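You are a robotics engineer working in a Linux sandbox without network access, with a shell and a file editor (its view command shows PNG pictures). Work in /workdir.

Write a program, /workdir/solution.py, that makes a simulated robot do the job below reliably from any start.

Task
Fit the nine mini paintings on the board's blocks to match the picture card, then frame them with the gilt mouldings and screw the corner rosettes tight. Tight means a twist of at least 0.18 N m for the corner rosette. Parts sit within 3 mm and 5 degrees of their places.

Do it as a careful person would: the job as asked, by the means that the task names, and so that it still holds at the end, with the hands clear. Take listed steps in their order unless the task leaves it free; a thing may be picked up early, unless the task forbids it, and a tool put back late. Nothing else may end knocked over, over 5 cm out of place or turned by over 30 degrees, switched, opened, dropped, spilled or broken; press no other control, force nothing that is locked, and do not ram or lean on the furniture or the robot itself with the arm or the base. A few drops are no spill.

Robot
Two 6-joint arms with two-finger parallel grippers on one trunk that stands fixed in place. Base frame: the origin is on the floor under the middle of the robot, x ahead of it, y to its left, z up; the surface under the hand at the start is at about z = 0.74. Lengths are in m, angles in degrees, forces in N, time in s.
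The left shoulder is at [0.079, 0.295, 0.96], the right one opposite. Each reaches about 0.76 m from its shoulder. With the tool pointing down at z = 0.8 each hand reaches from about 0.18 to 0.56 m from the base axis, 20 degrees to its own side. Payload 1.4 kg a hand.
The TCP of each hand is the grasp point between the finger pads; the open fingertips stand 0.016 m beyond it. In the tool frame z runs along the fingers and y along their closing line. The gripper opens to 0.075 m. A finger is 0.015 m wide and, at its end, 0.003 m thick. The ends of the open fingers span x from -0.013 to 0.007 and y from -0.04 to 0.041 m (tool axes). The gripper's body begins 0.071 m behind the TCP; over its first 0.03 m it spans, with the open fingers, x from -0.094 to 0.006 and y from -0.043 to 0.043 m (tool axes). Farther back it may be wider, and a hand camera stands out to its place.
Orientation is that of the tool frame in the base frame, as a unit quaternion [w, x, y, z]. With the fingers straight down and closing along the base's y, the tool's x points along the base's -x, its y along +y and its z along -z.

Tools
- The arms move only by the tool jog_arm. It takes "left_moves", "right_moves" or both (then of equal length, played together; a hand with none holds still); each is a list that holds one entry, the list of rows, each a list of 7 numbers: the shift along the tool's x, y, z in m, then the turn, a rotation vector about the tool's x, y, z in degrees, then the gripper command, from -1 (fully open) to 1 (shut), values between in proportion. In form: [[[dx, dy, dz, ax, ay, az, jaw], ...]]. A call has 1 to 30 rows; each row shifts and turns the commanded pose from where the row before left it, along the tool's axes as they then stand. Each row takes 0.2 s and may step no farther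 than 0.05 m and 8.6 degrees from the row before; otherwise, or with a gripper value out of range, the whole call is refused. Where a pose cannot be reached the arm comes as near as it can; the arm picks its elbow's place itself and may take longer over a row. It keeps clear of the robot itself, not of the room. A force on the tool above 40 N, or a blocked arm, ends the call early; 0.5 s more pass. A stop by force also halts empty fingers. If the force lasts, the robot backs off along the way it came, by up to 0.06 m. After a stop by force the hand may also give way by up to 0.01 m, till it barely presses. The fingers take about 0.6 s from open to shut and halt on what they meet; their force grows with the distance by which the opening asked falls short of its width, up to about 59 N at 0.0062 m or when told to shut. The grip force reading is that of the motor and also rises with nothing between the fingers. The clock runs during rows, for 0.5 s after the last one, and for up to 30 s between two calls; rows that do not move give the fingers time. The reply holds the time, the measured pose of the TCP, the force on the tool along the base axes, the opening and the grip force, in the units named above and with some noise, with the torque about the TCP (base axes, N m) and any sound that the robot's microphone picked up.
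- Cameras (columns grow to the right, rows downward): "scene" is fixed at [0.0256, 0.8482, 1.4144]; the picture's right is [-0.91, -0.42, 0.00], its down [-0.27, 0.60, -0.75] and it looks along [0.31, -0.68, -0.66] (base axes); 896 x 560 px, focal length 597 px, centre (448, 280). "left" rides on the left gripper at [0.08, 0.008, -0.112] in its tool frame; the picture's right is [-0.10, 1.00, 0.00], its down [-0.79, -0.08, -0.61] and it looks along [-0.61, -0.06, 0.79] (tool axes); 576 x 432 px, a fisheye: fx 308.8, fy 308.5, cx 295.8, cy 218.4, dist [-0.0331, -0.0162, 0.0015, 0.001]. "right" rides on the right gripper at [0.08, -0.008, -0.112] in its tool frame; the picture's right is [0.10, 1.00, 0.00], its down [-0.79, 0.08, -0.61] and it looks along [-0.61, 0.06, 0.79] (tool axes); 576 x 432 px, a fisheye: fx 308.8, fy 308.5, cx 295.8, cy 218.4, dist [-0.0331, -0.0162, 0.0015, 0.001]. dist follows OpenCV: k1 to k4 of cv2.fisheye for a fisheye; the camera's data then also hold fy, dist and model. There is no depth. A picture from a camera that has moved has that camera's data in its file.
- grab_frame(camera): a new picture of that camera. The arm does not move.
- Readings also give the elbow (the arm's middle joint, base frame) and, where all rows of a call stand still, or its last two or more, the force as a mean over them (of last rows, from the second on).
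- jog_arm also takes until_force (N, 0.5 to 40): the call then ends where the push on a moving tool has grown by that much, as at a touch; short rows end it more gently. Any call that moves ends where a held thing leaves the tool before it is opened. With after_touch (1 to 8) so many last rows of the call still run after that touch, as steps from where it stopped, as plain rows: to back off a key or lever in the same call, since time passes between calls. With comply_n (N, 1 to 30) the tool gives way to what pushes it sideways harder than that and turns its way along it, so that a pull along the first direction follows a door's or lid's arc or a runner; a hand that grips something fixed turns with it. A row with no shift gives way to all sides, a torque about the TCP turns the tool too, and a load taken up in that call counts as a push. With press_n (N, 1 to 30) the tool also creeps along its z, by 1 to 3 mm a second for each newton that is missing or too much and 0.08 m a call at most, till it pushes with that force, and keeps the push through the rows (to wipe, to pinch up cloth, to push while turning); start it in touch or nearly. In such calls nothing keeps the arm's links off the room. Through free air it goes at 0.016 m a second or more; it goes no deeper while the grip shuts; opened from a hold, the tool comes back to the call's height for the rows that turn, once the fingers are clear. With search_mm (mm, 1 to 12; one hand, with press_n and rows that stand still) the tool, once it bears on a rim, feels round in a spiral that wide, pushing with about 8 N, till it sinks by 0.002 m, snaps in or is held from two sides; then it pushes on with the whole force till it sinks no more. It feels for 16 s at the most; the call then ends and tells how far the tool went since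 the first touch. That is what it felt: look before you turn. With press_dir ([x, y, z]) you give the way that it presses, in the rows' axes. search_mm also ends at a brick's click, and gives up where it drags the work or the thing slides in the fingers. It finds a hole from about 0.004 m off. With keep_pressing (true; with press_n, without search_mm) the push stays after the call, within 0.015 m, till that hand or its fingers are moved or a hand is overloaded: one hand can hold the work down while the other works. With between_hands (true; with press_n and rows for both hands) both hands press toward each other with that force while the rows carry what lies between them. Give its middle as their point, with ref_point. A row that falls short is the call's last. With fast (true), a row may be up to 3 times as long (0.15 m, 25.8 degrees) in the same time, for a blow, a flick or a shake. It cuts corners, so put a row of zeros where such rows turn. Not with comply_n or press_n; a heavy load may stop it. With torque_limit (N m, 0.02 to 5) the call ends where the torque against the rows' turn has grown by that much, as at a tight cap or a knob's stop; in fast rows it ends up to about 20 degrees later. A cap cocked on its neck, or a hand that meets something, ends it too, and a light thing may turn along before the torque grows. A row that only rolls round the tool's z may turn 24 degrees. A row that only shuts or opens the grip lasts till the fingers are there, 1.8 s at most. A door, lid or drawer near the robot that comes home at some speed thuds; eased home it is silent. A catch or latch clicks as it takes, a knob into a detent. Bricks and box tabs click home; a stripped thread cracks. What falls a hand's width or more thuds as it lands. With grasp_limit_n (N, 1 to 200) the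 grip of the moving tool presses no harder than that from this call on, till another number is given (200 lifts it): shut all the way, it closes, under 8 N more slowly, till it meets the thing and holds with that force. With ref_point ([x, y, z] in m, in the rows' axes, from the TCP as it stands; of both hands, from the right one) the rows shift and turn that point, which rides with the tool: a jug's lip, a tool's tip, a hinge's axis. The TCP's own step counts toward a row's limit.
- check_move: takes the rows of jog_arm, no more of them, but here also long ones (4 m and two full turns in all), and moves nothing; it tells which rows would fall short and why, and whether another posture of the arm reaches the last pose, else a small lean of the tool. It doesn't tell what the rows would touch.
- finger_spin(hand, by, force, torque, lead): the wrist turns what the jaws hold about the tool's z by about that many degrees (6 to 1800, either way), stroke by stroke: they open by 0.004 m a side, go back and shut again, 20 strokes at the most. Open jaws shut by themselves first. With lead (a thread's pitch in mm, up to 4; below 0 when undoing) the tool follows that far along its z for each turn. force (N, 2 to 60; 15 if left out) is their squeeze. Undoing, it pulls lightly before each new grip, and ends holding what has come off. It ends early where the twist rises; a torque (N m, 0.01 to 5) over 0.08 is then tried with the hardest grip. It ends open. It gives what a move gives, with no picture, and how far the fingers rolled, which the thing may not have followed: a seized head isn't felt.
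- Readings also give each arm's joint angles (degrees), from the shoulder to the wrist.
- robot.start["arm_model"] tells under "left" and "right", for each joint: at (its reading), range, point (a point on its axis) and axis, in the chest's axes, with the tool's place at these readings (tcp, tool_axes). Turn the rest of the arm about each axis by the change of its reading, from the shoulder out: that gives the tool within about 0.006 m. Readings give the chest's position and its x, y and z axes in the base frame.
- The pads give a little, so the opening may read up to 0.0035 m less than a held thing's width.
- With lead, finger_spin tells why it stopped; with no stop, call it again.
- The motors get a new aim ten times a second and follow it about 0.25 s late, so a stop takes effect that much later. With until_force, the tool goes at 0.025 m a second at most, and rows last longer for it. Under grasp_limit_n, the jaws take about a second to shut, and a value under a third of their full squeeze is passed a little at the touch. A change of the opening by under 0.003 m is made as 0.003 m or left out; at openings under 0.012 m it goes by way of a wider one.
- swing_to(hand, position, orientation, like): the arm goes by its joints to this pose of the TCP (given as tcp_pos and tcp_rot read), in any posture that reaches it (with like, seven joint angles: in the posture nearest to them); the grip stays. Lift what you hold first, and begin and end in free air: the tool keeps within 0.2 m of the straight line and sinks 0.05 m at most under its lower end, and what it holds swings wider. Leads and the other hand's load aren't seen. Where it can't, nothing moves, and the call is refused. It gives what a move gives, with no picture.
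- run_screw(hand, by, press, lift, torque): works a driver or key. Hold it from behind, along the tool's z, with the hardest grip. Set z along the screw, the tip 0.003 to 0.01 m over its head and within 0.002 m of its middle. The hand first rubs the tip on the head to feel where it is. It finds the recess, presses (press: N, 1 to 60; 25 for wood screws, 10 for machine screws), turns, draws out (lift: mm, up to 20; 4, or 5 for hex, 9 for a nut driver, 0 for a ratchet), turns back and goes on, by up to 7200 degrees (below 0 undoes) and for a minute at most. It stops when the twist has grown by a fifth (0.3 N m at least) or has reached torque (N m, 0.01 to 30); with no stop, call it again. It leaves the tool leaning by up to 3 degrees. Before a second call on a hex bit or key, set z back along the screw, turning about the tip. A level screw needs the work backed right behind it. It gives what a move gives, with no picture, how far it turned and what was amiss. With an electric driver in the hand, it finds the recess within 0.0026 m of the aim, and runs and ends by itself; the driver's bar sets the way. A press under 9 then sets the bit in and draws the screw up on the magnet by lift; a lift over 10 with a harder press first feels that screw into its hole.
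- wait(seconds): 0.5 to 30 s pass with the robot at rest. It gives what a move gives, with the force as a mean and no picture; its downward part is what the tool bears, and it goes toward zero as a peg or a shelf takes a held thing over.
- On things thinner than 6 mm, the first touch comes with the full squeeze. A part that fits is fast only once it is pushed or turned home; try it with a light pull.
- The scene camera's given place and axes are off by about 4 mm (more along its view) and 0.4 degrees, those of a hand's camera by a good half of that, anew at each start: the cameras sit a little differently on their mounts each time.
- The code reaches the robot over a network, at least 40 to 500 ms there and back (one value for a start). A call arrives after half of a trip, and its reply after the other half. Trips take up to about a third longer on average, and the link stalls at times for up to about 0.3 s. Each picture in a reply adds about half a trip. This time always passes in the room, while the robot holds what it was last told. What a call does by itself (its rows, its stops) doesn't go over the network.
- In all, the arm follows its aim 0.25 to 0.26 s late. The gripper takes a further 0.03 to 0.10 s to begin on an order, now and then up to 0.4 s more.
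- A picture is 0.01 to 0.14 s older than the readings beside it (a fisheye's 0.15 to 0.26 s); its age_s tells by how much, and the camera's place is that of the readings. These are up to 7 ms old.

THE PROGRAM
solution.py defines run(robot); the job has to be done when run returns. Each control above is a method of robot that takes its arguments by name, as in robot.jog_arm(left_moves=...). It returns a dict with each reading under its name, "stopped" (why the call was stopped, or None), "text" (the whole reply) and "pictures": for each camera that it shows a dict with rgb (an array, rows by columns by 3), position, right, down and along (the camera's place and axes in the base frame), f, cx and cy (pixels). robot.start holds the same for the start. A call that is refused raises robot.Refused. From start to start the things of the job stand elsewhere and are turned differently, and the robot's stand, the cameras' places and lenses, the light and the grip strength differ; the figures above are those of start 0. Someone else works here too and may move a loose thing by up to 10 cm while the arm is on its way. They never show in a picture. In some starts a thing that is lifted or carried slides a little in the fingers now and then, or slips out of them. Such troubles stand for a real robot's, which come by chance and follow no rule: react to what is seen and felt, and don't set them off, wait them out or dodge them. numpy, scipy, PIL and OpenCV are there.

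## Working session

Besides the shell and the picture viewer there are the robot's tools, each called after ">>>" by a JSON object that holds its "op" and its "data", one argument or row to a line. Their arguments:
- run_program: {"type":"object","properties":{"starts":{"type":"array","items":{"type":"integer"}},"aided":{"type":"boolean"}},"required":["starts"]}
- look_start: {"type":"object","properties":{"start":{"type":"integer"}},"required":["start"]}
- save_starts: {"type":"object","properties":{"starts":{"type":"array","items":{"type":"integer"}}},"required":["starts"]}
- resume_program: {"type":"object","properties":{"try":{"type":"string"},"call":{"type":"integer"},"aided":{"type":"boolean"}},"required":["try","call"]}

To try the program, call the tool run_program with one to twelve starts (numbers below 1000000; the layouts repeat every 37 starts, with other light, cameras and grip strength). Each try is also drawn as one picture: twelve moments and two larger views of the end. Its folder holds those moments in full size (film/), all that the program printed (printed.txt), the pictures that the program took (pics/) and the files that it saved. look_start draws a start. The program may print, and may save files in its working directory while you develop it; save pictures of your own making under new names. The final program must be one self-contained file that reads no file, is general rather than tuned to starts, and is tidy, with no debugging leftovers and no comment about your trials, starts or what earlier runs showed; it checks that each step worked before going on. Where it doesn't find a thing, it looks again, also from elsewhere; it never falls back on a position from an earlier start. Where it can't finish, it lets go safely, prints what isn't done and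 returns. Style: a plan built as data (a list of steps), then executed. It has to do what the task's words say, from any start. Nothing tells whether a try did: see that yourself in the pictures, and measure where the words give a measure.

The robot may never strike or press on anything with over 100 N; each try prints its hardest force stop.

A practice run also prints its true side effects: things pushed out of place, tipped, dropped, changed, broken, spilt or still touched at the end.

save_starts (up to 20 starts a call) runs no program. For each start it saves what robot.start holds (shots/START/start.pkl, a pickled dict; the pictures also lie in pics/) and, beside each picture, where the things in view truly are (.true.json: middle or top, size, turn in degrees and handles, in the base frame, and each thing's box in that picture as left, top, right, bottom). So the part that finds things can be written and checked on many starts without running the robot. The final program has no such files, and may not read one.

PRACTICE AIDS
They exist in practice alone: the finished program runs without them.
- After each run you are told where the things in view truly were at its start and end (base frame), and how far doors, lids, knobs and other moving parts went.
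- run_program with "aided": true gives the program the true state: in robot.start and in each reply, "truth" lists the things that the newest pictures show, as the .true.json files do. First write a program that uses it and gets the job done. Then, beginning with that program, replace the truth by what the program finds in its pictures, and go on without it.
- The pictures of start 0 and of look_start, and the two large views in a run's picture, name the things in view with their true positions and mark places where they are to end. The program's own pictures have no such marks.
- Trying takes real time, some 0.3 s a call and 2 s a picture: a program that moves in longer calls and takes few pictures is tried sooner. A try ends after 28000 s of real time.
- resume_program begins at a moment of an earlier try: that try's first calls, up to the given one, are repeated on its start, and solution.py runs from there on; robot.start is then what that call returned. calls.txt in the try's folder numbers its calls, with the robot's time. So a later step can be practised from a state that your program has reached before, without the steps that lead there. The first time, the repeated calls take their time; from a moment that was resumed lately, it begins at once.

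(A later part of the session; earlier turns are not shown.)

```bash
cd /workdir && sed -n 331,620p src/h_job.py
```

```text
                arm.held = None
            if arm.held and arm.held.kind is ROSETTE and self.scene.over_board(arm.hand) and self.is_fast(arm):
                self.let_go(arm)
            if not arm.held and arm.opening < arm.gap - 2 * MM:
                arm.grip(arm.gap + 6 * MM)
            self.withdraw(arm)
            if arm.held:
                self.see_load(self.look(arm))
                spots, _ = self.room().spots(arm.held, arm.hand, self.random)
                hands = spots @ inv(arm.load)
                efforts = self.room().hand_efforts(arm, hands, hand_cloud(arm.gap + 6 * MM))
                efforts += norm(arm.solve(hands)[0] - arm.joints, axis=1) / 2
                if np.isinf(efforts.min()):
                    raise Setback(f"there is no spot for the {arm.held.kind.name}")
                self.lay_down(arm, spots[efforts.argmin()])

    def find_lost(self):
        self.find(next(part for part in self.scene.loose() if part.pose is None))

    def turn_face_up(self):
        self.turn_over(next(part for part in self.scene.loose() if part.face_down))

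    def put_aside(self, part, keep_clear=0):
        near = part.pose
        hop = self.fetch([part], lambda room: room.spots(part, near, self.random, keep_clear))
        self.lay_down(hop.arm, hop.target)

    def clear_board(self):
        """Takes a stray part off the board, unless it proves to sit in its place."""
        part = self.scene.strays()[0]
        part.place = self.scene.place_near(part)
        if part.place is None or not self.is_home(part):
            part.place = None
            self.put_aside(part)

    # ---- the board

    def board_is_at(self, pose, within):
        aside, _, angle = miss(self.scene.board, pose)
        return aside < within and angle < 6 * within

    def board_suits(self):
        scene = self.scene
        if scene.fitted():
            return scene.is_complete() or np.isfinite(self.room().framing_effort(scene.board))
        return self.board_is_at(scene.working_pose, 8 * MM)

    def board_is_back(self):
        return self.board_is_at(self.scene.board_home, 0.035)

    def return_board(self):
        self.scene.doubt_all()
        self.slide_board(self.scene.board_home)

    def pull_board(self):
        """Slides the board within reach, after clearing its way."""
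        scene = self.scene
        path = widened(paint(blank(), apply(np.array([scene.board, scene.working_pose]), BOARD[0].hull).reshape(-1, 3), 1), 8 * MM)
        for part in scene.loose():
            if part.pose is not None and at(path, part.hull).any():
                self.put_aside(part, widened(path, 0.015))
        self.slide_board(scene.working_pose)

    def slide_board(self, goal):
        """Slides the board by its middle, with the fingers closing along the way if they can."""
        scene = self.scene
        handle = MIDDLE_PAINTING if scene.part_at(PAINTING_PLACES[4]) else MIDDLE_BLOCK
        efforts = self.room().efforts(handle, scene.board[None], fingers=False)[0]
        efforts += abs((scene.board @ handle.grasps)[:, :3, X] @ unit(place_of(goal) - place_of(scene.board)))
        efforts += self.room().efforts(handle, goal[None], fingers=False)[0]
        index, grasp = self.choose(efforts, "the board is out of reach")
        arm, grasp = self.arms[index], handle.grasps[grasp]

        def locate(view):
            self.see_board(view, 0.02)
            return levelled(scene.board) @ grasp

        self.grasp(arm, scene.board @ grasp, handle.width, locate)
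        grasp = inv(levelled(scene.board)) @ arm.hand
        arm.haul(goal @ grasp)
        scene.set_board(levelled(arm.hand @ inv(grasp)))
        arm.grip(handle.width + 8 * MM)
        arm.go(shift(z=HOVER + 0.02) @ arm.hand, stride=0.01, rest=2)
        self.see_board(self.look(arm))
        if miss(scene.board, goal)[0] > 0.012:
            raise Setback("the board did not come along")

    # ---- fitting

    def bring(self, parts, place):
        """Brings one of these parts over its place. Returns the arm and the place, turned as the part will be."""
        hop = self.fetch(parts, lambda room: room.fitting(parts[0].kind, self.scene.board, place, FIRST_TURN))
        if hop.part.face_down:
            raise Setback(f"the {hop.part.kind.name} lies face down")
        place = place @ turn(Z, np.round(yaw_of(inv(self.scene.board @ place) @ hop.target) / (15 * DEG)) * 15 * DEG)
        self.travel(hop.arm, raised(self.scene.board @ place, TABLE + 0.055) @ inv(hop.arm.load))
        self.see_work(hop.arm)
        return hop.arm, place

    def see_work(self, arm):
        """Measures the held part and the board in one picture. Returns the part's pose in the board's frame."""
        view, load = self.look(arm), arm.load
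        self.see_load(view)
        self.see_board(view, 0.03)
        if lean_of(inv(load) @ arm.load) > 10 * DEG:
            raise Setback(f"the {arm.held.kind.name} has swung in the fingers")
        return inv(self.scene.board) @ view.hand @ arm.load

    def hand_for(self, arm, pose):
        """The hand's pose that puts the held part at a pose in the board's frame."""
        return self.scene.board @ pose @ inv(arm.load)

    def align(self, arm, pose, within):
        """Holds the part at a pose over the board, going by sight."""
        for _ in range(3):
            arm.go(self.hand_for(arm, pose), stride=0.01)
            arm.settle(self.hand_for(arm, pose), within)
            aside, above, angle = miss(self.see_work(arm), pose)
            if aside < 1.5 * within and abs(above) < 2.5 * MM and angle < 1.5 * DEG:
                return

    def steer(self, arm, pose, arrived, tries, firm=(1, 1, 0)):
        """Slides the held part toward a pose by sight. The aim leads it ever more against friction where it is
        firm (1), gives way where it is soft (-1), and hunts about if that does not do. Returns whether it has arrived."""
        lead, firm, seen = np.zeros(3), np.array(firm), inv(self.scene.board) @ arm.hand @ arm.load
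        for count in range(tries):
            error = place_of(inv(pose) @ seen)
            lead = np.clip(np.where(firm < 0, error, lead - firm * error * (count > 0)), -7 * MM, 7 * MM)
            hunt = self.random.normal(0, 1.2 * MM, 3) * abs(firm) * (count > 2)
            arm.go(self.hand_for(arm, pose @ shift(*lead + hunt)), stride=4 * MM, rest=2, free=False)
            seen = self.see_work(arm)
            if arrived(seen):
                return True
        return False

    def leave_fitted(self, arm, place, aside=np.eye(4)):
        """Lets go of a part and makes sure that it sits in its place."""
        part = arm.held
        self.let_go(arm, aside)
        part.place, part.pose = place, self.scene.board @ place
        view = self.look(arm)
        if not self.scene.sight_board(view) or part.kind is MOULDING or not self.scene.sits(view, part):
            self.check(part)

    def fit_painting(self, place):
        arm, _ = self.bring([part for part, its in zip(self.scene.paintings, PAINTING_PLACES) if its is place], place)
        for _ in range(3):
            self.align(arm, shift(z=0.012) @ place, 0.8 * MM)
            if self.steer(arm, place, lambda seen: miss(seen, place)[1] < 3 * MM, 6):
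                return self.leave_fitted(arm, place)
        raise Setback("the painting does not go onto its block")

    def lay_moulding(self, place):
        """Lowers a moulding beside its studs and slides it in: its mitres guide it."""
        def is_in(seen):
            return (inv(place) @ seen)[1, 3] < 0.8 * MM

        arm, _ = self.bring(self.scene.loose(MOULDING), place)
        beside = place @ shift(0, 0.011)
        self.align(arm, shift(z=0.032) @ beside, 1.5 * MM)
        self.align(arm, shift(z=5 * MM) @ beside, 1 * MM)
        for height, firm in ((2 * MM, (-1, 1, 0.5)), (-3 * MM, (-1, 1, 0))):
            if not self.steer(arm, place @ shift(0, -1 * MM, height), is_in, 8, firm):
                raise Setback("the moulding does not go between its studs")
        self.leave_fitted(arm, place, shift(*(self.scene.board @ place)[:3, Y] * -1.5 * MM))

    def touch(self, arm, pose):
        """Sets the held rosette down lightly at a pose over the board. Returns the height at which it stops."""
        hover = shift(z=5.5 * MM) @ pose
        arm.go(shift(z=5 * MM) @ arm.hand, self.hand_for(arm, hover), stride=4 * MM)
        self.see_work(arm)
        arm.settle(self.hand_for(arm, hover), (1.2 * MM, 1.2 * MM, 3 * MM), 2)
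        arm.go(self.hand_for(arm, shift(z=-4.5 * MM) @ pose), stride=3 * MM, rest=2, free=False)
        return (arm.hand @ arm.load)[2, 3] + FLEX * arm.force[Z]

    def is_fast(self, arm):
        """Pulls lightly at the held rosette. Returns whether its thread holds it."""
        start = arm.hand
        for rise in np.arange(2, 11, 2) * MM:
            arm.go(shift(z=rise) @ start, rest=2, free=False)
            if arm.force[Z] < -LIGHT_PULL or miss(arm.hand, start)[1] > 3 * MM:
                break
        return arm.force[Z] < -LIGHT_PULL

    def start_rosette(self, place):
        """Feels for the top of a stud, tries the rosette on it until it sinks lower than that, and turns it onto the thread."""
        self.scene.doubt_all()
        arm, top = self.bring(self.scene.loose(ROSETTE), place)
        felt = np.mean([self.touch(arm, top @ shift(0, aside)) for aside in (-5 * MM, 5 * MM)])
        level, sight = (self.scene.board @ top)[2, 3], place_of(inv(arm.load) @ arm.mount())
        arm.load = arm.load @ shift(*(level - felt) * sight / sight[Z])
        for count in range(MOST_TOUCHES):
            aside = self.random.normal(0, min(count / 4, 1) * MM, 2)
            if self.touch(arm, top @ SEEN_OFF @ shift(*aside)) < level + 0.45 * SUNK:
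                turned = top @ turn(Z, np.linspace(0, -FIRST_TURN, 13)) @ SEEN_OFF
                arm.go(*self.hand_for(arm, shift(z=-4.5 * MM) @ turned), rest=2, free=False)
                if self.is_fast(arm):
                    return self.leave_fitted(arm, place)
        raise Setback("the rosette does not go onto its stud")

    def resists(self, arm):
        """Turns the gripped rosette on in small steps. Returns whether the twist shows it to be tight."""
        centre = shift(*place_of(arm.hand))
        for count, hand in enumerate(centre @ turn(Z, np.arange(-2, -21, -2) * DEG) @ inv(centre) @ arm.hand):
            arm.go(hand, rest=3, free=False)
            if arm.torque[Z] > TIGHT or count > 3 and arm.torque[Z] < TWIST_RISE:
                break
        return arm.torque[Z] > TIGHT

    def stroke(self, arm, hands, gently):
        """Grips a started rosette and turns it along these hand poses. Returns whether it resists."""
        arm.go(hands[0], stride=6 * MM, rest=2)
        arm.settle(hands[0], (3 * MM, 3 * MM, 1.2 * MM), 6)
        arm.grip(0)
        if abs(arm.gap - ROSETTE.width + 1.5 * MM) > 2.5 * MM:
            raise Setback("the fingers did not close on the rosette")
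        if miss(arm.hand, hands[0])[1] < -2 * MM:
            return False
        if not gently:
            with suppress(Setback):
                arm.go(*hands[1:], free=False, torque_limit=TWIST_RISE)
                return False
        return self.resists(arm)

    def tighten(self, place):
        """Screws a started rosette down, stroke by stroke, until it has resisted in two grips running."""
        scene, part = self.scene, self.scene.part_at(place)
        scene.doubt_all()
        heading, index, grasp = self.choose(self.room(part).fitting(ROSETTE, scene.board, place)[1], "the rosette is out of reach")
        arm, over, resisted = self.arms[index], shift(z=0.012), False
        grasps = HEADINGS[heading] @ turn(Z, np.linspace(0, -STROKE, 25)) @ ROSETTE.grasps[grasp]
        arm.opening = ROSETTE.width + 0.012
        self.travel(arm, over @ scene.board @ place @ shift(z=0.01) @ grasps[0])
        for _ in range(MOST_STROKES):
            view = self.look(arm)
            self.see_board(view, 0.02)
            if not scene.sits(view, part):
                self.check(part)
                raise Setback("the rosette is not where the hand expects it")
            hands = levelled(scene.board @ raised(inv(scene.board) @ part.pose, LOWEST_GRIP - ROSETTE.depth)) @ grasps
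            resists = self.stroke(arm, hands, gently=resisted)
            arm.go(arm.hand, free=False)
            arm.grip(ROSETTE.width + 0.012)
            if resists and resisted:
                part.tight = True
                return arm.go(shift(z=HOVER) @ arm.hand, stride=0.01, free=False)
            arm.go(over @ arm.hand, over @ hands[0], rest=2)
            resisted = resists
        raise Setback("the rosette does not get tight")

    # ---- checking

    def nudge(self, part, along):
        """Pushes a moulding home from outside with the shut fingers, so far from its middle."""
        scene, outside, inside = self.scene, part.place @ shift(along, 0.03), part.place @ shift(along, 0.012)
        index, grasp = self.choose(self.room().efforts(NUDGE, (scene.board @ outside)[None])[0], "the moulding is out of reach")
        arm, grasp = self.arms[index], NUDGE.grasps[grasp]
        arm.opening = 0
        self.see_board(self.look_from(arm, shift(z=HOVER) @ scene.board @ outside @ grasp), 0.02)
        start = scene.board @ outside @ grasp
        if not self.lower(arm, start, 4 * MM):
            raise Setback("the fingers met something")
        arm.go(scene.board @ inside @ grasp, stride=3 * MM, rest=2, free=False)
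        arm.go(start, shift(z=HOVER) @ start, stride=0.01, free=False)

    def is_home(self, part):
        """Looks, if need be from several sides, whether a part sits in its place; nudges a moulding that has crept out."""
        for count in range(5):
            view = self.look_at(part)
            if part.kind is not MOULDING and self.scene.sits(view, part):
                return True
            if part.kind is MOULDING and (gaps := self.scene.gaps(view, part)) is not None:
                out = (gaps > (1 + 0.3 * count) * MM) & ~self.scene.clamped_ends(part)
                if out.any():
                    self.nudge(part, 0.6 * MOULDING_ENDS[out, X].mean())
                    continue
                if np.hypot(gaps.mean(), np.ptp(gaps) / 2) < 2.7 * MM:
                    return True
            self.doubt += 1
        return False

    def check(self, part):
        """A part that does not sit in its place counts as loose again, unless rosettes hold it."""
        part.checked = self.is_home(part)
        if not part.checked:
            if part.kind is not MOULDING or not self.scene.rosettes_on(part):
                part.lose()
            raise Setback(f"the {part.kind.name} does not sit in its place")
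```

```bash
cd /workdir && cat dev/runner.py dev/build.py dev/tr.sh; cat dev/rv.py; cat dev/tm.py; ls dev; df -h /workdir | tail -1; du -sh runs
```

```text
"""dev wrapper: traces skills, logs calls, writes checkpoints. Used as: solution.py = source + 'from runner import wrap; run=wrap(globals())'"""
import pickle,time,os,json,traceback,functools,sys
import numpy as np
np.set_printoptions(precision=1,suppress=True,linewidth=220)
class Stop(Exception): pass
class Rec:
    def __init__(s,robot,n=0):
        s.robot=robot;s.start=robot.start;s.Refused=robot.Refused;s.n=n;s.clock=0;s.f=open('calls.pkl','wb');s.pics=0;s.truth=robot.start.get('truth');s.last=robot.start
    def __getattr__(s,name):
        if name.startswith('__'): raise AttributeError(name)
        def f(**k):
            s.n+=1;r=getattr(s.robot,name)(**k);rr={a:b for a,b in r.items() if a!='pictures'};s.clock=r.get('clock',s.clock)
            if name=='grab_frame': s.pics+=1
            else: s.last=r
            if 'truth' in r: s.truth=r['truth']
            pickle.dump((s.n,name,k,rr),s.f);s.f.flush()
            if r.get('stopped') or any('sound' in a or 'reach' in a for a in r) or name in('finger_spin',): s.log('  !',name,r['text'].replace('\n',' | ')[:700] if name=='finger_spin' else [(a,r[a]) for a in r if a=='stopped' or 'sound' in a or 'reach' in a])
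            return r
        return f
def wrap_run(G,resume=None,patch=None):
    def run(robot):
        np=G['np'];inv=np.linalg.inv;MM=.001;DEG=np.pi/180;out=open('trace.txt','w');t0=time.time();depth=[0]
        R=Rec(robot)
        def log(*a): print('%4d %6.1f'%(R.n,R.clock),' '*depth[0],*a,file=out,flush=True)
        R.log=log;G['log']=log
        fmt=G['fmt']=lambda T:np.round(G['step_of'](T)/([MM]*3+[DEG]*3),1)
        def desc(T): return '(%.3f %.3f %.3f h%.0f t%.0f)'%(*T[:3,3],G['yaw_of'](T)/DEG,np.degrees(np.arcsin(T[2,0]))*1)
        def hook(cls,name,after=None,before=None):
            o=getattr(cls,name)
            def f(*a,**k):
                if before: log(name,*before(*a,**k));depth[0]+=1
                try: r=o(*a,**k)
                finally:
                    if before: depth[0]-=1
                if after: log(name,*after(r,*a,**k))
                return r
            setattr(cls,name,f)
        Job,Scene,Arm,View=G['Job'],G['Scene'],G['Arm'],G['View']
        ofit=G['fit_within'];last=[None]
        def fit(*a,**k): last[0]=ofit(*a,**k);return last[0]
        G['fit_within']=fit;q=lambda:'n%d s%.2f'%(last[0].count,last[0].support)
        os.makedirs('views',exist_ok=True);olook=Job.look
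        def look(s,a):
            v=olook(s,a);v.n=R.n
            pickle.dump(dict(arm=a.name,joints=a.joints,gap=a.gap,cal=a.calibration,frame=a.frame,mount=a.given_mount,load=a.load if a.held else None,held=s.scene.parts.index(a.held) if a.held else None,board=s.scene.board,
                parts=[(p.pose,p.place) for p in s.scene.parts],lens={k:x for k,x in v.lens.items() if k!='rgb'},png=G['cv2'].imencode('.png',v.lens['rgb'])[1]),open('views/%d.pkl'%R.n,'wb'))
            return v
        Job.look=look
        hook(Job,'take',before=lambda s,h:(h.arm.name,h.part.kind.name,s.scene.parts.index(h.part),'from',desc(h.source@h.grasp),'to',desc(h.target@h.grasp),'final' if h.final else 'stage','e%.1f'%h.effort))
        hook(Job,'lower',after=lambda r,s,a,h,w:(fmt(inv(h)@a.hand),r));hook(Job,'grasp',after=lambda r,s,a,h,w,l:('gap',a.gap))
        LL=[];osl=Job.see_load
        def see_load(s,v):
            r=osl(s,v);LL[:]=[fmt(v.arm.load)[[0,2]],'p%.1f'%(np.arctan2(v.arm.load[0,2],v.arm.load[2,2])/DEG),q().split()[1]] if r else ['-']
            if sys._getframe(1).f_code.co_name!='see_work': log('see_load',*LL)
            return r
        Job.see_load=see_load
        hook(Job,'see_work',after=lambda r,s,a:(fmt(inv(min(G['PAINTING_PLACES'] if a.held.kind.name=='painting' else G['MOULDING_PLACES'] if a.held.kind.name=='moulding' else G['ROSETTE_PLACES'],key=lambda p:np.linalg.norm((p-r)[:2,3])))@r),'B',fmt(s.scene.board)[[0,1,5]],q(),'F',a.force,'L',*LL))
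        hook(Job,'steer',before=lambda *a,**k:());hook(Job,'is_fast',after=lambda r,s,a:(r,'Fz',a.force[2],'z%.1f'%((inv(s.scene.board)@a.hand@a.load)[2,3]/MM-33.5)));hook(Job,'touch',after=lambda r,s,a,p:('%.1f'%((r-(s.scene.board@p)[2,3])/MM),'kin',fmt(inv(s.hand_for(a,p))@a.hand)[:3],'Fz',a.force[2]))
        hook(Job,'lay_down',before=lambda s,a,T:(desc(T),))
        hook(Job,'find',before=lambda s,p:(p.kind.name,))
        hook(Job,'slide_board',before=lambda s,g:(desc(s.scene.board),desc(g)),after=lambda r,s,g:(desc(s.scene.board),))
        hook(Arm,'haul',before=lambda a,g:(desc(a.hand),'to',desc(g)),after=lambda r,a,g:(fmt(inv(g)@a.hand),'gap',a.gap))
        osend=Arm.send
        def send(a,aims,**k):
            r=osend(a,aims,**k)
            if sys._getframe(1).f_code.co_name=='haul': log('step',desc(a.hand),'lean%.1f'%(G['lean_of'](a.hand)/DEG),'F',a.force,'gap',a.gap)
            return r
        Arm.send=send
        hook(Job,'push',before=lambda s,p,c,l:(p.kind.name,desc(p.pose),desc(c),'%.2f'%l),after=lambda r,s,p,c,l:(None if p.pose is None else desc(p.pose),))
        hook(Job,'turn_over',before=lambda s,p:(p.kind.name,desc(p.pose)),after=lambda r,s,p:(None if p.pose is None else desc(p.pose),p.face_down))
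        hook(Job,'get_to_know',after=lambda r,s,a:(a.name,desc(r[1]),a.fingertips is not None,a.calibration/([DEG]*6+[MM]*3+[DEG]*2+[MM]*3+[DEG]*3)))
        hook(Job,'survey',after=lambda r,s:([None if p.pose is None else desc(p.pose) for p in s.scene.parts],))
        hook(Job,'nudge',before=lambda s,p,x:('%.2f'%x,));hook(Job,'stroke',after=lambda r,s,a,h,gently:(r,'z%.1f'%((inv(s.scene.board)@a.hand)[2,3]/MM),'turned %.0f'%((G['yaw_of'](inv(a.hand)@h[0])/DEG+30)%360-30),'T',a.torque[2],'F',a.force,'gap',a.gap))
        hook(Job,'look_at',after=lambda r,s,p:(r.arm.name,desc(r.hand),'eye',fmt(inv(p.pose)@r.camera)[:3].round(),q()))
        hook(Scene,'gaps',after=lambda r,s,v,p:(None if r is None else r/MM,q()))
        hook(Scene,'sits',after=lambda r,s,v,p:(r,fmt(inv(s.board@p.place)@last[0].pose),q(),'B',fmt(s.board)[[0,1,2,5]]))
        osight=Scene.sight
        def sight(s,v,p,g,*a,**k):
            r=osight(s,v,p,g,*a,**k)
            if sys._getframe(1).f_code.co_name not in('<listcomp>','identify','see_load','sits'): log(' sight',p.kind.name,*(('OK',fmt(inv(g)@r.pose),'n%d s%.2f'%(r.count,r.support)) if r else ('FAIL',fmt(inv(g)@last[0].pose),q())))
            return r
        Scene.sight=sight
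        if resume: R.start=pickle.load(open('/workdir/shots/0/start.pkl','rb'))
        job=Job(R)
        if resume:
            ck=pickle.load(open(resume(robot) if callable(resume) else resume,'rb'));R.n=ck['n'];restore(G,job,ck)
        if resume: dump(G,job,R.n)
        oatt=G['attempt'];bad=[];LIMIT=G.setdefault('LIMIT',[10])
        def attempt(j,name,action):
            if j.scene.parts and not any(a.held for a in j.arms): dump(G,j,R.n)
            if len(bad)>LIMIT[0] and name not in('recover','clear the hands'): raise Stop()
            log('=====',name,'real %.0f cpu %.0f'%(time.time()-t0,time.process_time()))
            def act():
                try: action()
                except (G['Setback'],R.Refused) as e: log('SETBACK',repr(e));bad.append(e);depth[0]=0;raise
            return oatt(j,name,act)
        G['attempt']=attempt;G['Job']=lambda r:job;G['JobClass']=Job
        try:
            if patch: patch(G,job,R)
            G['plain_run'](R)
        except Stop: log('STOPPED');print('dev stop')
        except Exception: log(traceback.format_exc());print(traceback.format_exc()[-900:])
        log('END real %.0f cpu %.0f pics %d'%(time.time()-t0,time.process_time(),R.pics))
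    return run
def places(G): return G['PAINTING_PLACES']+G['MOULDING_PLACES']+G['ROSETTE_PLACES']
def dump(G,j,n):
    S=j.scene;P=places(G);os.makedirs('ck',exist_ok=True)
    if not os.path.exists('ck/maps.npz'): np.savez_compressed('ck/maps.npz',off_table=S.off_table,card_relief=S.card_relief)
    pickle.dump(dict(n=n,maps=os.path.abspath('ck/maps.npz'),arms=[{k:v for k,v in a.__dict__.items() if k not in('robot','picture')} for a in j.arms],
        scene={k:v for k,v in S.__dict__.items() if k not in('parts','paintings','off_table','card_relief')},
        parts=[dict({k:v for k,v in p.__dict__.items() if k not in('kind','front','place')},kind=p.kind.name,art=p.front[0].colour,place=next((i for i,x in enumerate(P) if x is p.place),None)) for p in S.parts]),open('ck/%d.pkl'%n,'wb'))
def restore(G,j,ck):
    S=j.scene;P=places(G);S.__dict__.update(ck['scene']);S.__dict__.update(np.load(ck['maps']));S.parts=[]
    for a,d in zip(j.arms,ck['arms']): a.__dict__.update(d)
    for d in ck['parts']:
        d=dict(d);k=d.pop('kind').upper();art=d.pop('art');pl=d.pop('place')
        p=G['Part'](G[k],G['painting_shape'](art) if k=='PAINTING' else G[k+'_SHAPE']);p.__dict__.update(d);p.place=None if pl is None else P[pl];S.parts.append(p)
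    S.paintings=S.parts[:9]
    if S.board_home is None: S.board_home=G['upright'](.50,.03,.74,.3)
    if S.working_pose is None and G.get('WANT_WP',True):
        ps,S.parts=S.parts,[];S.working_pose=j.room().working_pose();S.parts=ps
"""build.py [dev [resume_ck] [patch_module]]"""
import sys;sys.path.insert(0,'/workdir/dev')
from lab import source
s=source();a=sys.argv[1:]
if a:
    ck=a[1] if len(a)>1 and a[1]!='-' else None;pm=a[2] if len(a)>2 else None
    s+=f"\n\nimport sys;sys.path.insert(0,'/workdir/dev')\nimport runner\nplain_run=run\n"+(f"from {pm} import patch\n" if pm else "patch=None\n")+f"run=runner.wrap_run(globals(),{ck!r},patch)\n"
open('/workdir/solution.py','w').write(s);compile(s,'s','exec');print(len(s.splitlines()),'lines')
#!/bin/bash
# tr.sh RUN FROM TO : compact trace
awk -v a=${2:-0} -v b=${3:-99999} '$1>=a && $1<=b' /workdir/runs/$1/trace.txt | sed -E 's/^ *([0-9]+) +[0-9.]+ /\1/; s/ +/ /g; s/\[ /[/g; s/ \]/]/g; s/ real [0-9]+ cpu [0-9]+//' | cut -c1-${4:-150}
"""replay helpers for traced runs"""
import sys; sys.path.insert(0,'/workdir/dev')
from lab import *
load(globals())
import runner
WANT_WP=False
START=pickle.load(open('/workdir/shots/0/start.pkl','rb'))
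class Rb: start=START
def calls(d):
    f=open(f'/workdir/runs/{d}/calls.pkl','rb');o=[]
    while True:
        try: o.append(pickle.load(f))
        except EOFError: return o
def fmt(T): return np.round(step_of(T)/([MM]*3+[DEG]*3),1)
def job_at(d,n):
    import os
    ks=sorted(int(f[:-4]) for f in os.listdir(f'/workdir/runs/{d}/ck') if f.endswith('pkl'));k=max([x for x in ks if x<=n] or ks[:1])
    j=Job(Rb);runner.restore(globals(),j,pickle.load(open(f'/workdir/runs/{d}/ck/{k}.pkl','rb')));return j
def view_at(d,n,j=None):
    j=j or job_at(d,n);r=pickle.load(open(f'/workdir/runs/{d}/views/{n}.pkl','rb'));a=j.arms[r['arm']=='right']
    a.joints,a.gap,a.calibration,a.frame,a.given_mount,a.load=r['joints'],r['gap'],r['cal'],r['frame'],r['mount'],r['load']
    if 'slack' in r: a.slack=r['slack']
    P=runner.places(globals());j.scene.board=r['board']
    for p,(T,pl) in zip(j.scene.parts,r['parts']): p.pose=T;p.place=None if pl is None else next(x for x in P if np.allclose(x,pl))
    a.held=None if r['held'] is None else j.scene.parts[r['held']]
    return j,View(a,dict(r['lens'],rgb=cv2.imdecode(r['png'],1)))
def overlay(v,items=(),S=2,clear=None,crop=None):
    im=cv2.resize(v.lens['rgb'],None,fx=S,fy=S,interpolation=cv2.INTER_CUBIC)
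    cs,_=cv2.findContours(cv2.resize(v.clear if clear is None else clear,None,fx=S,fy=S),cv2.RETR_LIST,cv2.CHAIN_APPROX_NONE);cv2.drawContours(im,cs,-1,(255,0,255),1)
    for sh,T in items:
        P=visible_edges(sh,apply(inv(T),place_of(v.camera)))[0]
        for u in (v.pixels(apply(T,P))+.5)*S-.5: cv2.circle(im,tuple(np.round(u*16).astype(int)),12,(0,255,0),-1,cv2.LINE_AA,4)
    if crop is not None:
        c=np.round(v.pixels(np.array(crop[0]))*S).astype(int);h=int(crop[1]*S);im=cv2.copyMakeBorder(im,h,h,h,h,0);c=np.clip(c,0,[int(576*S),int(432*S)]);im=im[c[1]:c[1]+2*h,c[0]:c[0]+2*h]
    return im
def show(d,ns,cols=2,S=1.3,crop=None):
    ims=[]
    for n in ns:
        j,v=view_at(d,n);it=[(BOARD+j.scene.shape_of(j.scene.fitted()),j.scene.board)]+[(p.shape,p.pose) for p in j.scene.loose() if p.pose is not None]
        if v.arm.held: it.append((v.arm.held.shape,v.hand@v.arm.load))
        im=overlay(v,it,S,crop=crop and (place_of(v.hand),crop));cv2.putText(im,str(n),(5,20),0,.7,(255,255,0),2);ims.append(im)
    sheet(ims,'/workdir/tmp/a.png',cols)
def probe_im(v,shape,T,clear,S=3,win=2.5):
    p=Probes(v,shape,T,clear,8);off,st=p.nearest(win);P,O,_=visible_edges(shape,apply(inv(T),place_of(v.camera)));U=v.pixels(apply(T,P))
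    im=cv2.resize(v.lens['rgb'],None,fx=S,fy=S,interpolation=cv2.INTER_CUBIC)
    for u,o,s,ok in zip(U,off,st,p.usable):
        if ok: cv2.circle(im,tuple(np.round(((u+.5)*S-.5)*16).astype(int)),16,(0,255,0) if abs(o)<1 and s>.4 else (255,0,0) if s<=.4 else (0,255,255) if o>0 else (255,0,255),-1,cv2.LINE_AA,4)
    U=U[p.usable];lo=np.maximum((U.min(0)-15)*S,0).astype(int);hi=((U.max(0)+15)*S).astype(int);return im[lo[1]:hi[1],lo[0]:hi[0]]
if __name__=='__main__':
    a=sys.argv;show(a[1],[int(x) for x in a[2].split(',')],int(a[3]) if len(a)>3 else 2,float(a[4]) if len(a)>4 else 1.3,int(a[5]) if len(a)>5 else None)
"""tm.py RUN [from]: true offsets of mouldings / rosettes in the board frame whenever they change"""
from rv import *
last={}
def rel(th):
    b=[t for t in th if 'board' in t['name']]
    if not b: return None,{}
    b=b[0];B=upright(*b['centre'][:2],TABLE,wrap(b['yaw']*DEG,QUARTER));o={}
    for t in th:
        if 'board' in t['name'] or 'paint' in t['name']: continue
        T=inv(B)@upright(*t['centre'],t['yaw']*DEG)
        if 'mould' in t['name']:
            k=min(range(4),key=lambda k:norm((MOULDING_PLACES[k]-T)[:2,3]));E=inv(MOULDING_PLACES[k])@T
            if norm(E[:2,3])<.02 and E[2,3]<.015: o['M%d'%k]=(round(E[0,3]/MM),round(E[1,3]/MM),round(wrap(yaw_of(E),np.pi)/DEG),round(t['centre'][2]/MM)-759)
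        else:
            k=min(range(4),key=lambda k:norm((ROSETTE_PLACES[k]-T)[:2,3]));E=inv(ROSETTE_PLACES[k])@T
            if norm(E[:2,3])<.02: o['R%d'%k]=(round(E[0,3]/MM),round(E[1,3]/MM),round(t['centre'][2]/MM)-740,round(t['yaw']),t['tilt'])
    return b,o
if __name__=='__main__':
  for n,name,k,r in calls(sys.argv[1]):
    if name=='grab_frame' and 'truth' in r and n>=int((sys.argv+[0])[2]):
        b,o=rel(r['truth']);ch={k:v for k,v in o.items() if k not in last or max(abs(np.subtract(v,last[k])))>1}
        if ch: print(n,b['centre'][:2],b['yaw'],ch)
        last.update(ch)
__pycache__
ba.py
base.py
bfit.py
build.py
darm.py
ed.py
exp.py
lab.py
layouts.py
mont.py
old
p_drag.py
p_peck.py
runner.py
rv.py
t1.py
t2.py
tm.py
tr.sh
vis.py
/dev/vda        252G  4.5G   77G   6% /
2.9G	runs
```

```bash
cd /workdir && cp -r src tmp/src_ctx8 && python dev/build.py dev
```

```text
2008 lines
```

>>> {"op": "run_program", "data": {
  "starts": [1,2,12,20,23,32,9,22],
  "aided": true
}}

```text
start 1: the program ran to its end; ended at 1731 s after 1030 calls; force stops 0; side effects: none; picture: runs/033_start1/film.png
truly, at the start (base frame, m): mounting board middle [0.345, 0.066, 0.757], turned -89.0 degrees; mini painting middle [0.526, 0.31, 0.746], turned -119.0 degrees; mini painting middle [0.25, 0.308, 0.746], turned 29.0 degrees; mini painting middle [0.553, 0.169, 0.746], turned -113.0 degrees; mini painting middle [0.604, 0.531, 0.746], turned -139.0 degrees; mini painting middle [0.25, 0.518, 0.746], turned -93.0 degrees; mini painting middle [0.568, 0.419, 0.746], turned -44.0 degrees; mini painting middle [0.372, 0.267, 0.746], turned 171.0 degrees; mini painting middle [0.541, 0.067, 0.746], turned -176.0 degrees; mini painting middle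 [0.339, 0.363, 0.746], turned 34.0 degrees; gilt moulding middle [0.38, -0.09, 0.747], turned 0.0 degrees; gilt moulding middle [0.42, -0.146, 0.747], turned 176.0 degrees; gilt moulding middle [0.331, -0.231, 0.747], turned -14.0 degrees; gilt moulding middle [0.361, -0.444, 0.747], turned 169.0 degrees; corner rosette middle [0.244, -0.364, 0.746], turned 175.0 degrees; corner rosette middle [0.216, -0.134, 0.746], turned -70.0 degrees
truly, at the end (base frame, m): mounting board middle [0.393, 0.002, 0.757], turned -90.0 degrees; mini painting middle [0.459, 0.068, 0.762], turned -90.0 degrees; mini painting middle [0.459, 0.002, 0.762], turned -90.0 degrees; mini painting middle [0.459, -0.065, 0.762], turned -90.0 degrees; mini painting middle [0.393, 0.068, 0.762], turned -91.0 degrees; mini painting middle [0.393, 0.002, 0.762], turned -90.0 degrees; mini painting middle [0.393, -0.064, 0.762], turned -90.0 degrees; mini painting middle [0.327, 0.068, 0.762], turned -90.0 degrees; mini painting middle [0.327, 0.002, 0.762], turned -90.0 degrees; mini painting middle [0.326, -0.063, 0.762], turned -90.0 degrees; gilt moulding middle [0.51, 0.001, 0.759], turned 91.0 degrees; gilt moulding middle [0.272, 0.0, 0.759], turned -91.0 degrees; gilt moulding middle [0.4, -0.148, 0.752], turned -1.0 degrees; gilt moulding middle [0.393, 0.117, 0.759], turned -180.0 degrees; corner rosette middle [0.278, -0.113, 0.778], turned 49.0 degrees; corner rosette middle [0.538, -0.354, 0.756], turned -39.0 degrees
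start rosette 4: stopped in row 5 (right hand): the held thing left the tool; the commanded pose is now the measured one
start rosette 4: the rosette is not where it was
start rosette 4: the rosette is not where it was
start rosette 4: the rosette is not where it was
start rosette 4: the rosette is not where it was
start rosette 4: the rosette is not where it was
start rosette 4: the rosette is not where it was
start rosette 4: the rosette is not where it was
Not done: start rosette 4; check moulding 1; check moulding 2; check moulding 3; check moulding 4; tighten rosette 1; tighten rosette 2; tighten rosette 3; tighten rosette 4; slide the board back; check painting 1; check painting 2; check painting 3; check painting 4; check painting 5; check painting 6; check painting 7; check painting 8; check painting 9; check rosette 1; check rosette 2; check rosette 3; check rosette 4

start 2: the program ran to its end; ended at 2566 s after 1516 calls; force stops 0; side effects: none; picture: runs/033_start2/film.png
truly, at the start (base frame, m): mounting board middle [0.373, 0.0, 0.757], turned -92.0 degrees; mini painting middle [0.368, 0.487, 0.746], turned 86.0 degrees; mini painting middle [0.568, 0.012, 0.746], turned -81.0 degrees; mini painting middle [0.549, 0.354, 0.746], turned 73.0 degrees; mini painting middle [0.478, 0.434, 0.746], turned 64.0 degrees; mini painting middle [0.234, 0.267, 0.746], turned -46.0 degrees; mini painting middle [0.52, 0.213, 0.746], turned -102.0 degrees; mini painting middle [0.26, 0.448, 0.746], turned 92.0 degrees; mini painting middle [0.353, 0.207, 0.746], turned -161.0 degrees; mini painting middle [0.357, 0.359, 0.746], turned 95.0 degrees; gilt moulding middle [0.388, -0.462, 0.747], turned 160.0 degrees; gilt moulding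 middle [0.393, -0.194, 0.747], turned -3.0 degrees; gilt moulding middle [0.339, -0.274, 0.747], turned -168.0 degrees; gilt moulding middle [0.608, -0.337, 0.747], turned 99.0 degrees; corner rosette middle [0.304, -0.36, 0.746], turned 53.0 degrees; corner rosette middle [0.52, -0.297, 0.746], turned -156.0 degrees
truly, at the end (base frame, m): mounting board middle [0.398, 0.006, 0.757], turned -89.0 degrees; mini painting middle [0.463, 0.073, 0.762], turned -89.0 degrees; mini painting middle [0.465, 0.007, 0.762], turned -90.0 degrees; mini painting middle [0.466, -0.058, 0.762], turned -89.0 degrees; mini painting middle [0.397, 0.072, 0.762], turned -89.0 degrees; mini painting middle [0.399, 0.006, 0.762], turned -90.0 degrees; mini painting middle [0.4, -0.06, 0.762], turned -89.0 degrees; mini painting middle [0.331, 0.07, 0.762], turned -89.0 degrees; mini painting middle [0.332, 0.005, 0.762], turned -90.0 degrees; mini painting middle [0.333, -0.061, 0.762], turned -89.0 degrees; gilt moulding middle [0.284, 0.003, 0.759], turned -89.0 degrees; gilt moulding middle [0.401, -0.109, 0.759], turned 1.0 degrees; gilt moulding middle [0.396, 0.12, 0.759], turned -179.0 degrees; gilt moulding middle [0.514, 0.009, 0.759], turned 91.0 degrees; corner rosette middle [0.511, 0.123, 0.772], turned -10.0 degrees; corner rosette middle [0.281, 0.119, 0.772], turned -119.0 degrees
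find lost parts: a moulding is not to be found
lay moulding 1: the moulding is not where it was
lay moulding 1: the moulding is not where it was
tighten rosette 3: the rosette is not where the hand expects it
tighten rosette 3: the rosette is not where the hand expects it
Done.

start 12: the program ran to its end; ended at 938 s after 530 calls; force stops 0; side effects: none; picture: runs/033_start12/film.png
truly, at the start (base frame, m): mounting board middle [0.451, -0.028, 0.757], turned -92.0 degrees; mini painting middle [0.546, 0.158, 0.746], turned 93.0 degrees; mini painting middle [0.665, 0.203, 0.746], turned -158.0 degrees; mini painting middle [0.656, 0.048, 0.746], turned 124.0 degrees; mini painting middle [0.609, 0.29, 0.746], turned -121.0 degrees; mini painting middle [0.369, 0.402, 0.746], turned 50.0 degrees; mini painting middle [0.44, 0.169, 0.746], turned 1.0 degrees; mini painting middle [0.33, 0.218, 0.746], turned -43.0 degrees; mini painting middle [0.457, 0.405, 0.746], turned -89.0 degrees; mini painting middle [0.472, 0.293, 0.746], turned 12.0 degrees; gilt moulding middle [0.467, -0.264, 0.747], turned -7.0 degrees; gilt moulding middle [0.662, -0.258, 0.747], turned 90.0 degrees; gilt moulding middle [0.475, -0.35, 0.747], turned 173.0 degrees; gilt moulding middle [0.675, -0.529, 0.747], turned 86.0 degrees; corner rosette middle [0.375, -0.425, 0.746], turned -20.0 degrees; corner rosette middle [0.31, -0.342, 0.746], turned -157.0 degrees
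truly, at the end (base frame, m): mounting board middle [0.402, 0.015, 0.757], turned -91.0 degrees; mini painting middle [0.468, 0.08, 0.762], turned -91.0 degrees; mini painting middle [0.468, 0.013, 0.762], turned -91.0 degrees; mini painting middle [0.693, 0.128, 0.746], turned 119.0 degrees; mini painting middle [0.401, -0.549, 0.746], turned 140.0 degrees; mini painting middle [0.369, 0.402, 0.746], turned 50.0 degrees; mini painting middle [0.445, 0.219, 0.746], turned 1.0 degrees; mini painting middle [0.33, 0.218, 0.746], turned -43.0 degrees; mini painting middle [0.457, 0.405, 0.746], turned -89.0 degrees; mini painting middle [0.472, 0.293, 0.746], turned 12.0 degrees; gilt moulding middle [0.467, -0.264, 0.747], turned -7.0 degrees; gilt moulding middle [0.662, -0.258, 0.747], turned 90.0 degrees; gilt moulding middle [0.475, -0.35, 0.747], turned 173.0 degrees; gilt moulding middle [0.675, -0.529, 0.747], turned 86.0 degrees; corner rosette middle [0.375, -0.425, 0.746], turned -20.0 degrees; corner rosette middle [0.31, -0.342, 0.746], turned -157.0 degrees
fit painting 3: the painting is not where it was
fit painting 4: stopped in row 9 (left hand): the held thing left the tool; the commanded pose is now the measured one
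turn parts face up: the painting is not where it was
turn parts face up: the painting is not where it was
turn parts face up: the painting is not where it was
turn parts face up: the part does not get nearer to its place
Not done: turn parts face up; fit painting 3; fit painting 4; fit painting 5; fit painting 6; fit painting 7; fit painting 8; fit painting 9; lay moulding 1; lay moulding 2; lay moulding 3; lay moulding 4; start rosette 1; start rosette 2; start rosette 3; start rosette 4; check moulding 1; check moulding 2; check moulding 3; check moulding 4; tighten rosette 1; tighten rosette 2; tighten rosette 3; tighten rosette 4; slide the board back; check painting 1; check painting 2; check painting 3; check painting 4; check painting 5; check painting 6; check painting 7; check painting 8; check painting 9; check rosette 1; check rosette 2; check rosette 3; check rosette 4

start 20: the program ran to its end; ended at 2900 s after 1673 calls; force stops 0; side effects: none; picture: runs/033_start20/film.png
truly, at the start (base frame, m): mounting board middle [0.295, 0.096, 0.757], turned 82.0 degrees; mini painting middle [0.288, 0.306, 0.746], turned -116.0 degrees; mini painting middle [0.593, 0.401, 0.746], turned 19.0 degrees; mini painting middle [0.494, 0.25, 0.746], turned -57.0 degrees; mini painting middle [0.225, 0.589, 0.746], turned -123.0 degrees; mini painting middle [0.401, 0.592, 0.746], turned 46.0 degrees; mini painting middle [0.371, 0.331, 0.746], turned 30.0 degrees; mini painting middle [0.497, 0.355, 0.746], turned 57.0 degrees; mini painting middle [0.487, 0.01, 0.746], turned 6.0 degrees; mini painting middle [0.307, 0.51, 0.746], turned 1.0 degrees; gilt moulding middle [0.376, -0.099, 0.747], turned 0.0 degrees; gilt moulding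 middle [0.319, -0.15, 0.747], turned 179.0 degrees; gilt moulding middle [0.354, -0.218, 0.747], turned 180.0 degrees; gilt moulding middle [0.313, -0.269, 0.747], turned -3.0 degrees; corner rosette middle [0.609, -0.191, 0.746], turned 109.0 degrees; corner rosette middle [0.326, -0.348, 0.746], turned 67.0 degrees
truly, at the end (base frame, m): mounting board middle [0.289, 0.101, 0.757], turned 82.0 degrees; mini painting middle [0.364, 0.157, 0.762], turned -98.0 degrees; mini painting middle [0.355, 0.092, 0.762], turned -98.0 degrees; mini painting middle [0.346, 0.026, 0.762], turned -98.0 degrees; mini painting middle [0.298, 0.166, 0.762], turned -98.0 degrees; mini painting middle [0.289, 0.101, 0.762], turned -97.0 degrees; mini painting middle [0.281, 0.035, 0.762], turned -97.0 degrees; mini painting middle [0.233, 0.175, 0.762], turned -98.0 degrees; mini painting middle [0.224, 0.11, 0.762], turned -98.0 degrees; mini painting middle [0.215, 0.044, 0.762], turned -98.0 degrees; gilt moulding middle [0.404, 0.087, 0.759], turned 82.0 degrees; gilt moulding middle [0.176, 0.117, 0.759], turned -98.0 degrees; gilt moulding middle [0.305, 0.215, 0.759], turned 172.0 degrees; gilt moulding middle [0.275, -0.013, 0.759], turned -8.0 degrees; corner rosette middle [0.388, -0.028, 0.772], turned 153.0 degrees; corner rosette middle [0.191, 0.231, 0.772], turned 103.0 degrees
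bring the board within reach: the painting is not where it was
tighten rosette 1: the fingers did not close on the rosette
check moulding 4: the board is not where it was
check moulding 4: the board is not where it was
check moulding 4: the board is not where it was
check moulding 4: the board is not where it was
check rosette 3: the board is not where it was
Not done: check moulding 4

start 23: the program ran to its end; ended at 2329 s after 1453 calls; force stops 0; side effects: none; picture: runs/033_start23/film.png
truly, at the start (base frame, m): mounting board middle [0.478, -0.021, 0.757], turned -23.0 degrees; mini painting middle [0.44, 0.212, 0.746], turned 128.0 degrees; mini painting middle [0.291, 0.275, 0.746], turned 25.0 degrees; mini painting middle [0.531, 0.462, 0.746], turned 110.0 degrees; mini painting middle [0.301, 0.353, 0.746], turned 80.0 degrees; mini painting middle [0.272, 0.437, 0.746], turned 133.0 degrees; mini painting middle [0.372, 0.339, 0.746], turned 90.0 degrees; mini painting middle [0.469, 0.324, 0.746], turned -57.0 degrees; mini painting middle [0.604, 0.275, 0.746], turned 28.0 degrees; mini painting middle [0.444, 0.501, 0.746], turned 5.0 degrees; gilt moulding middle [0.66, -0.373, 0.747], turned 106.0 degrees; gilt moulding middle [0.45, -0.234, 0.747], turned 172.0 degrees; gilt moulding middle [0.404, -0.31, 0.747], turned -177.0 degrees; gilt moulding middle [0.456, -0.369, 0.747], turned 0.0 degrees; corner rosette middle [0.417, -0.524, 0.746], turned -12.0 degrees; corner rosette middle [0.357, -0.554, 0.746], turned -91.0 degrees
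truly, at the end (base frame, m): mounting board middle [0.485, -0.019, 0.757], turned -23.0 degrees; mini painting middle [0.571, 0.017, 0.762], turned -113.0 degrees; mini painting middle [0.546, -0.044, 0.762], turned -113.0 degrees; mini painting middle [0.521, -0.105, 0.762], turned -112.0 degrees; mini painting middle [0.51, 0.042, 0.762], turned -113.0 degrees; mini painting middle [0.485, -0.019, 0.762], turned -113.0 degrees; mini painting middle [0.46, -0.08, 0.762], turned -113.0 degrees; mini painting middle [0.449, 0.068, 0.762], turned -113.0 degrees; mini painting middle [0.424, 0.006, 0.762], turned -113.0 degrees; mini painting middle [0.399, -0.055, 0.762], turned -112.0 degrees; gilt moulding middle [0.379, 0.025, 0.759], turned -113.0 degrees; gilt moulding middle [0.441, -0.125, 0.759], turned -23.0 degrees; gilt moulding middle [0.528, 0.088, 0.759], turned 157.0 degrees; gilt moulding middle [0.591, -0.063, 0.759], turned 68.0 degrees; corner rosette middle [0.423, 0.132, 0.772], turned 1.0 degrees; corner rosette middle [0.335, -0.081, 0.772], turned -88.0 degrees
tighten rosette 2: the fingers did not close on the rosette
Done.

start 32: the program ran to its end; ended at 2754 s after 1687 calls; force stops 0; side effects: none; picture: runs/033_start32/film.png
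truly, at the start (base frame, m): mounting board middle [0.549, -0.022, 0.757], turned -92.0 degrees; mini painting middle [0.577, 0.174, 0.746], turned 24.0 degrees; mini painting middle [0.341, 0.223, 0.746], turned -145.0 degrees; mini painting middle [0.434, 0.172, 0.746], turned 178.0 degrees; mini painting middle [0.555, 0.269, 0.746], turned -84.0 degrees; mini painting middle [0.388, 0.395, 0.746], turned -122.0 degrees; mini painting middle [0.66, 0.153, 0.746], turned 86.0 degrees; mini painting middle [0.595, 0.482, 0.746], turned 3.0 degrees; mini painting middle [0.495, 0.37, 0.746], turned 146.0 degrees; mini painting middle [0.728, 0.287, 0.746], turned -81.0 degrees; gilt moulding middle [0.476, -0.196, 0.747], turned -1.0 degrees; gilt moulding middle [0.426, -0.255, 0.747], turned 177.0 degrees; gilt moulding middle [0.478, -0.308, 0.747], turned -180.0 degrees; gilt moulding middle [0.46, -0.384, 0.747], turned -1.0 degrees; corner rosette middle [0.439, -0.508, 0.746], turned -69.0 degrees; corner rosette middle [0.339, -0.464, 0.746], turned 161.0 degrees
truly, at the end (base frame, m): mounting board middle [0.555, -0.023, 0.757], turned -92.0 degrees; mini painting middle [0.624, 0.04, 0.762], turned -92.0 degrees; mini painting middle [0.621, -0.026, 0.762], turned -92.0 degrees; mini painting middle [0.618, -0.092, 0.762], turned -92.0 degrees; mini painting middle [0.558, 0.043, 0.762], turned -92.0 degrees; mini painting middle [0.556, -0.023, 0.762], turned -92.0 degrees; mini painting middle [0.552, -0.089, 0.762], turned -92.0 degrees; mini painting middle [0.492, 0.045, 0.762], turned -92.0 degrees; mini painting middle [0.489, -0.02, 0.762], turned -92.0 degrees; mini painting middle [0.486, -0.086, 0.762], turned -92.0 degrees; gilt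 moulding middle [0.397, -0.16, 0.747], turned 0.0 degrees; gilt moulding middle [0.441, -0.018, 0.759], turned -92.0 degrees; gilt moulding middle [0.561, 0.091, 0.759], turned 178.0 degrees; gilt moulding middle [0.671, -0.029, 0.759], turned 87.0 degrees; corner rosette middle [0.445, 0.096, 0.772], turned -38.0 degrees; corner rosette middle [0.675, 0.087, 0.772], turned 126.0 degrees
check moulding 3: the moulding does not sit in its place
check moulding 3: the moulding does not sit in its place
check moulding 3: the moulding does not sit in its place
check moulding 3: the moulding does not sit in its place
Not done: check moulding 3

start 9: the program ran to its end; ended at 2543 s after 1664 calls; force stops 0; side effects: none; picture: runs/033_start9/film.png
truly, at the start (base frame, m): mounting board middle [0.449, -0.011, 0.757], turned -91.0 degrees; mini painting middle [0.576, 0.299, 0.746], turned -34.0 degrees; mini painting middle [0.382, 0.293, 0.746], turned 3.0 degrees; mini painting middle [0.438, 0.479, 0.746], turned -87.0 degrees; mini painting middle [0.661, 0.288, 0.746], turned 3.0 degrees; mini painting middle [0.481, 0.346, 0.746], turned -46.0 degrees; mini painting middle [0.647, 0.014, 0.746], turned 53.0 degrees; mini painting middle [0.65, 0.412, 0.746], turned 102.0 degrees; mini painting middle [0.527, 0.186, 0.746], turned 73.0 degrees; mini painting middle [0.614, 0.179, 0.746], turned -19.0 degrees; gilt moulding middle [0.503, -0.201, 0.747], turned 0.0 degrees; gilt moulding middle [0.468, -0.254, 0.747], turned 178.0 degrees; gilt moulding middle [0.515, -0.308, 0.747], turned 177.0 degrees; gilt moulding middle [0.469, -0.362, 0.747], turned 1.0 degrees; corner rosette middle [0.365, -0.459, 0.746], turned -125.0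 degrees; corner rosette middle [0.469, -0.43, 0.746], turned 6.0 degrees
truly, at the end (base frame, m): mounting board middle [0.451, -0.011, 0.757], turned -91.0 degrees; mini painting middle [0.519, 0.054, 0.762], turned -90.0 degrees; mini painting middle [0.517, -0.012, 0.762], turned -91.0 degrees; mini painting middle [0.516, -0.078, 0.762], turned -91.0 degrees; mini painting middle [0.453, 0.055, 0.762], turned -91.0 degrees; mini painting middle [0.451, -0.01, 0.762], turned -91.0 degrees; mini painting middle [0.45, -0.077, 0.762], turned -91.0 degrees; mini painting middle [0.387, 0.057, 0.762], turned -93.0 degrees; mini painting middle [0.385, -0.009, 0.762], turned -92.0 degrees; mini painting middle [0.384, -0.075, 0.762], turned -90.0 degrees; gilt moulding middle [0.45, -0.125, 0.759], turned -1.0 degrees; gilt moulding middle [0.337, -0.009, 0.759], turned -91.0 degrees; gilt moulding middle [0.453, 0.104, 0.759], turned 179.0 degrees; gilt moulding middle [0.567, -0.013, 0.759], turned 89.0 degrees; corner rosette middle [0.569, 0.102, 0.772], turned -164.0 degrees; corner rosette middle [0.339, 0.107, 0.772], turned 48.0 degrees
fit painting 9: the painting does not go onto its block
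tighten rosette 4: the rosette is not where the hand expects it
Done.

start 22: the program ran to its end; ended at 2483 s after 1560 calls; force stops 0; side effects: none; picture: runs/033_start22/film.png
truly, at the start (base frame, m): mounting board middle [0.43, 0.09, 0.757], turned -90.0 degrees; mini painting middle [0.619, 0.227, 0.746], turned -66.0 degrees; mini painting middle [0.41, 0.275, 0.746], turned 88.0 degrees; mini painting middle [0.28, 0.368, 0.746], turned 3.0 degrees; mini painting middle [0.423, 0.57, 0.746], turned -148.0 degrees; mini painting middle [0.423, 0.451, 0.746], turned -44.0 degrees; mini painting middle [0.397, 0.353, 0.746], turned 4.0 degrees; mini painting middle [0.599, 0.552, 0.746], turned 165.0 degrees; mini painting middle [0.641, 0.112, 0.746], turned 38.0 degrees; mini painting middle [0.587, 0.429, 0.746], turned -105.0 degrees; gilt moulding middle [0.505, -0.084, 0.747], turned 177.0 degrees; gilt moulding middle [0.361, -0.146, 0.747], turned -179.0 degrees; gilt moulding middle [0.484, -0.209, 0.747], turned 176.0 degrees; gilt moulding middle [0.43, -0.258, 0.747], turned 0.0 degrees; corner rosette middle [0.472, -0.325, 0.746], turned 152.0 degrees; corner rosette middle [0.523, -0.459, 0.746], turned -33.0 degrees
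truly, at the end (base frame, m): mounting board middle [0.43, 0.084, 0.757], turned -89.0 degrees; mini painting middle [0.494, 0.15, 0.762], turned -89.0 degrees; mini painting middle [0.495, 0.084, 0.762], turned -89.0 degrees; mini painting middle [0.496, 0.019, 0.762], turned -89.0 degrees; mini painting middle [0.428, 0.149, 0.762], turned -89.0 degrees; mini painting middle [0.429, 0.084, 0.762], turned -89.0 degrees; mini painting middle [0.431, 0.018, 0.762], turned -90.0 degrees; mini painting middle [0.362, 0.149, 0.762], turned -90.0 degrees; mini painting middle [0.364, 0.083, 0.762], turned -90.0 degrees; mini painting middle [0.364, 0.016, 0.762], turned -89.0 degrees; gilt moulding middle [0.315, 0.082, 0.759], turned -89.0 degrees; gilt moulding middle [0.431, -0.031, 0.759], turned 1.0 degrees; gilt moulding middle [0.428, 0.199, 0.759], turned -179.0 degrees; gilt moulding middle [0.544, 0.085, 0.759], turned 91.0 degrees; corner rosette middle [0.316, -0.033, 0.772], turned 180.0 degrees; corner rosette middle [0.313, 0.197, 0.772], turned -4.0 degrees
Done.
```

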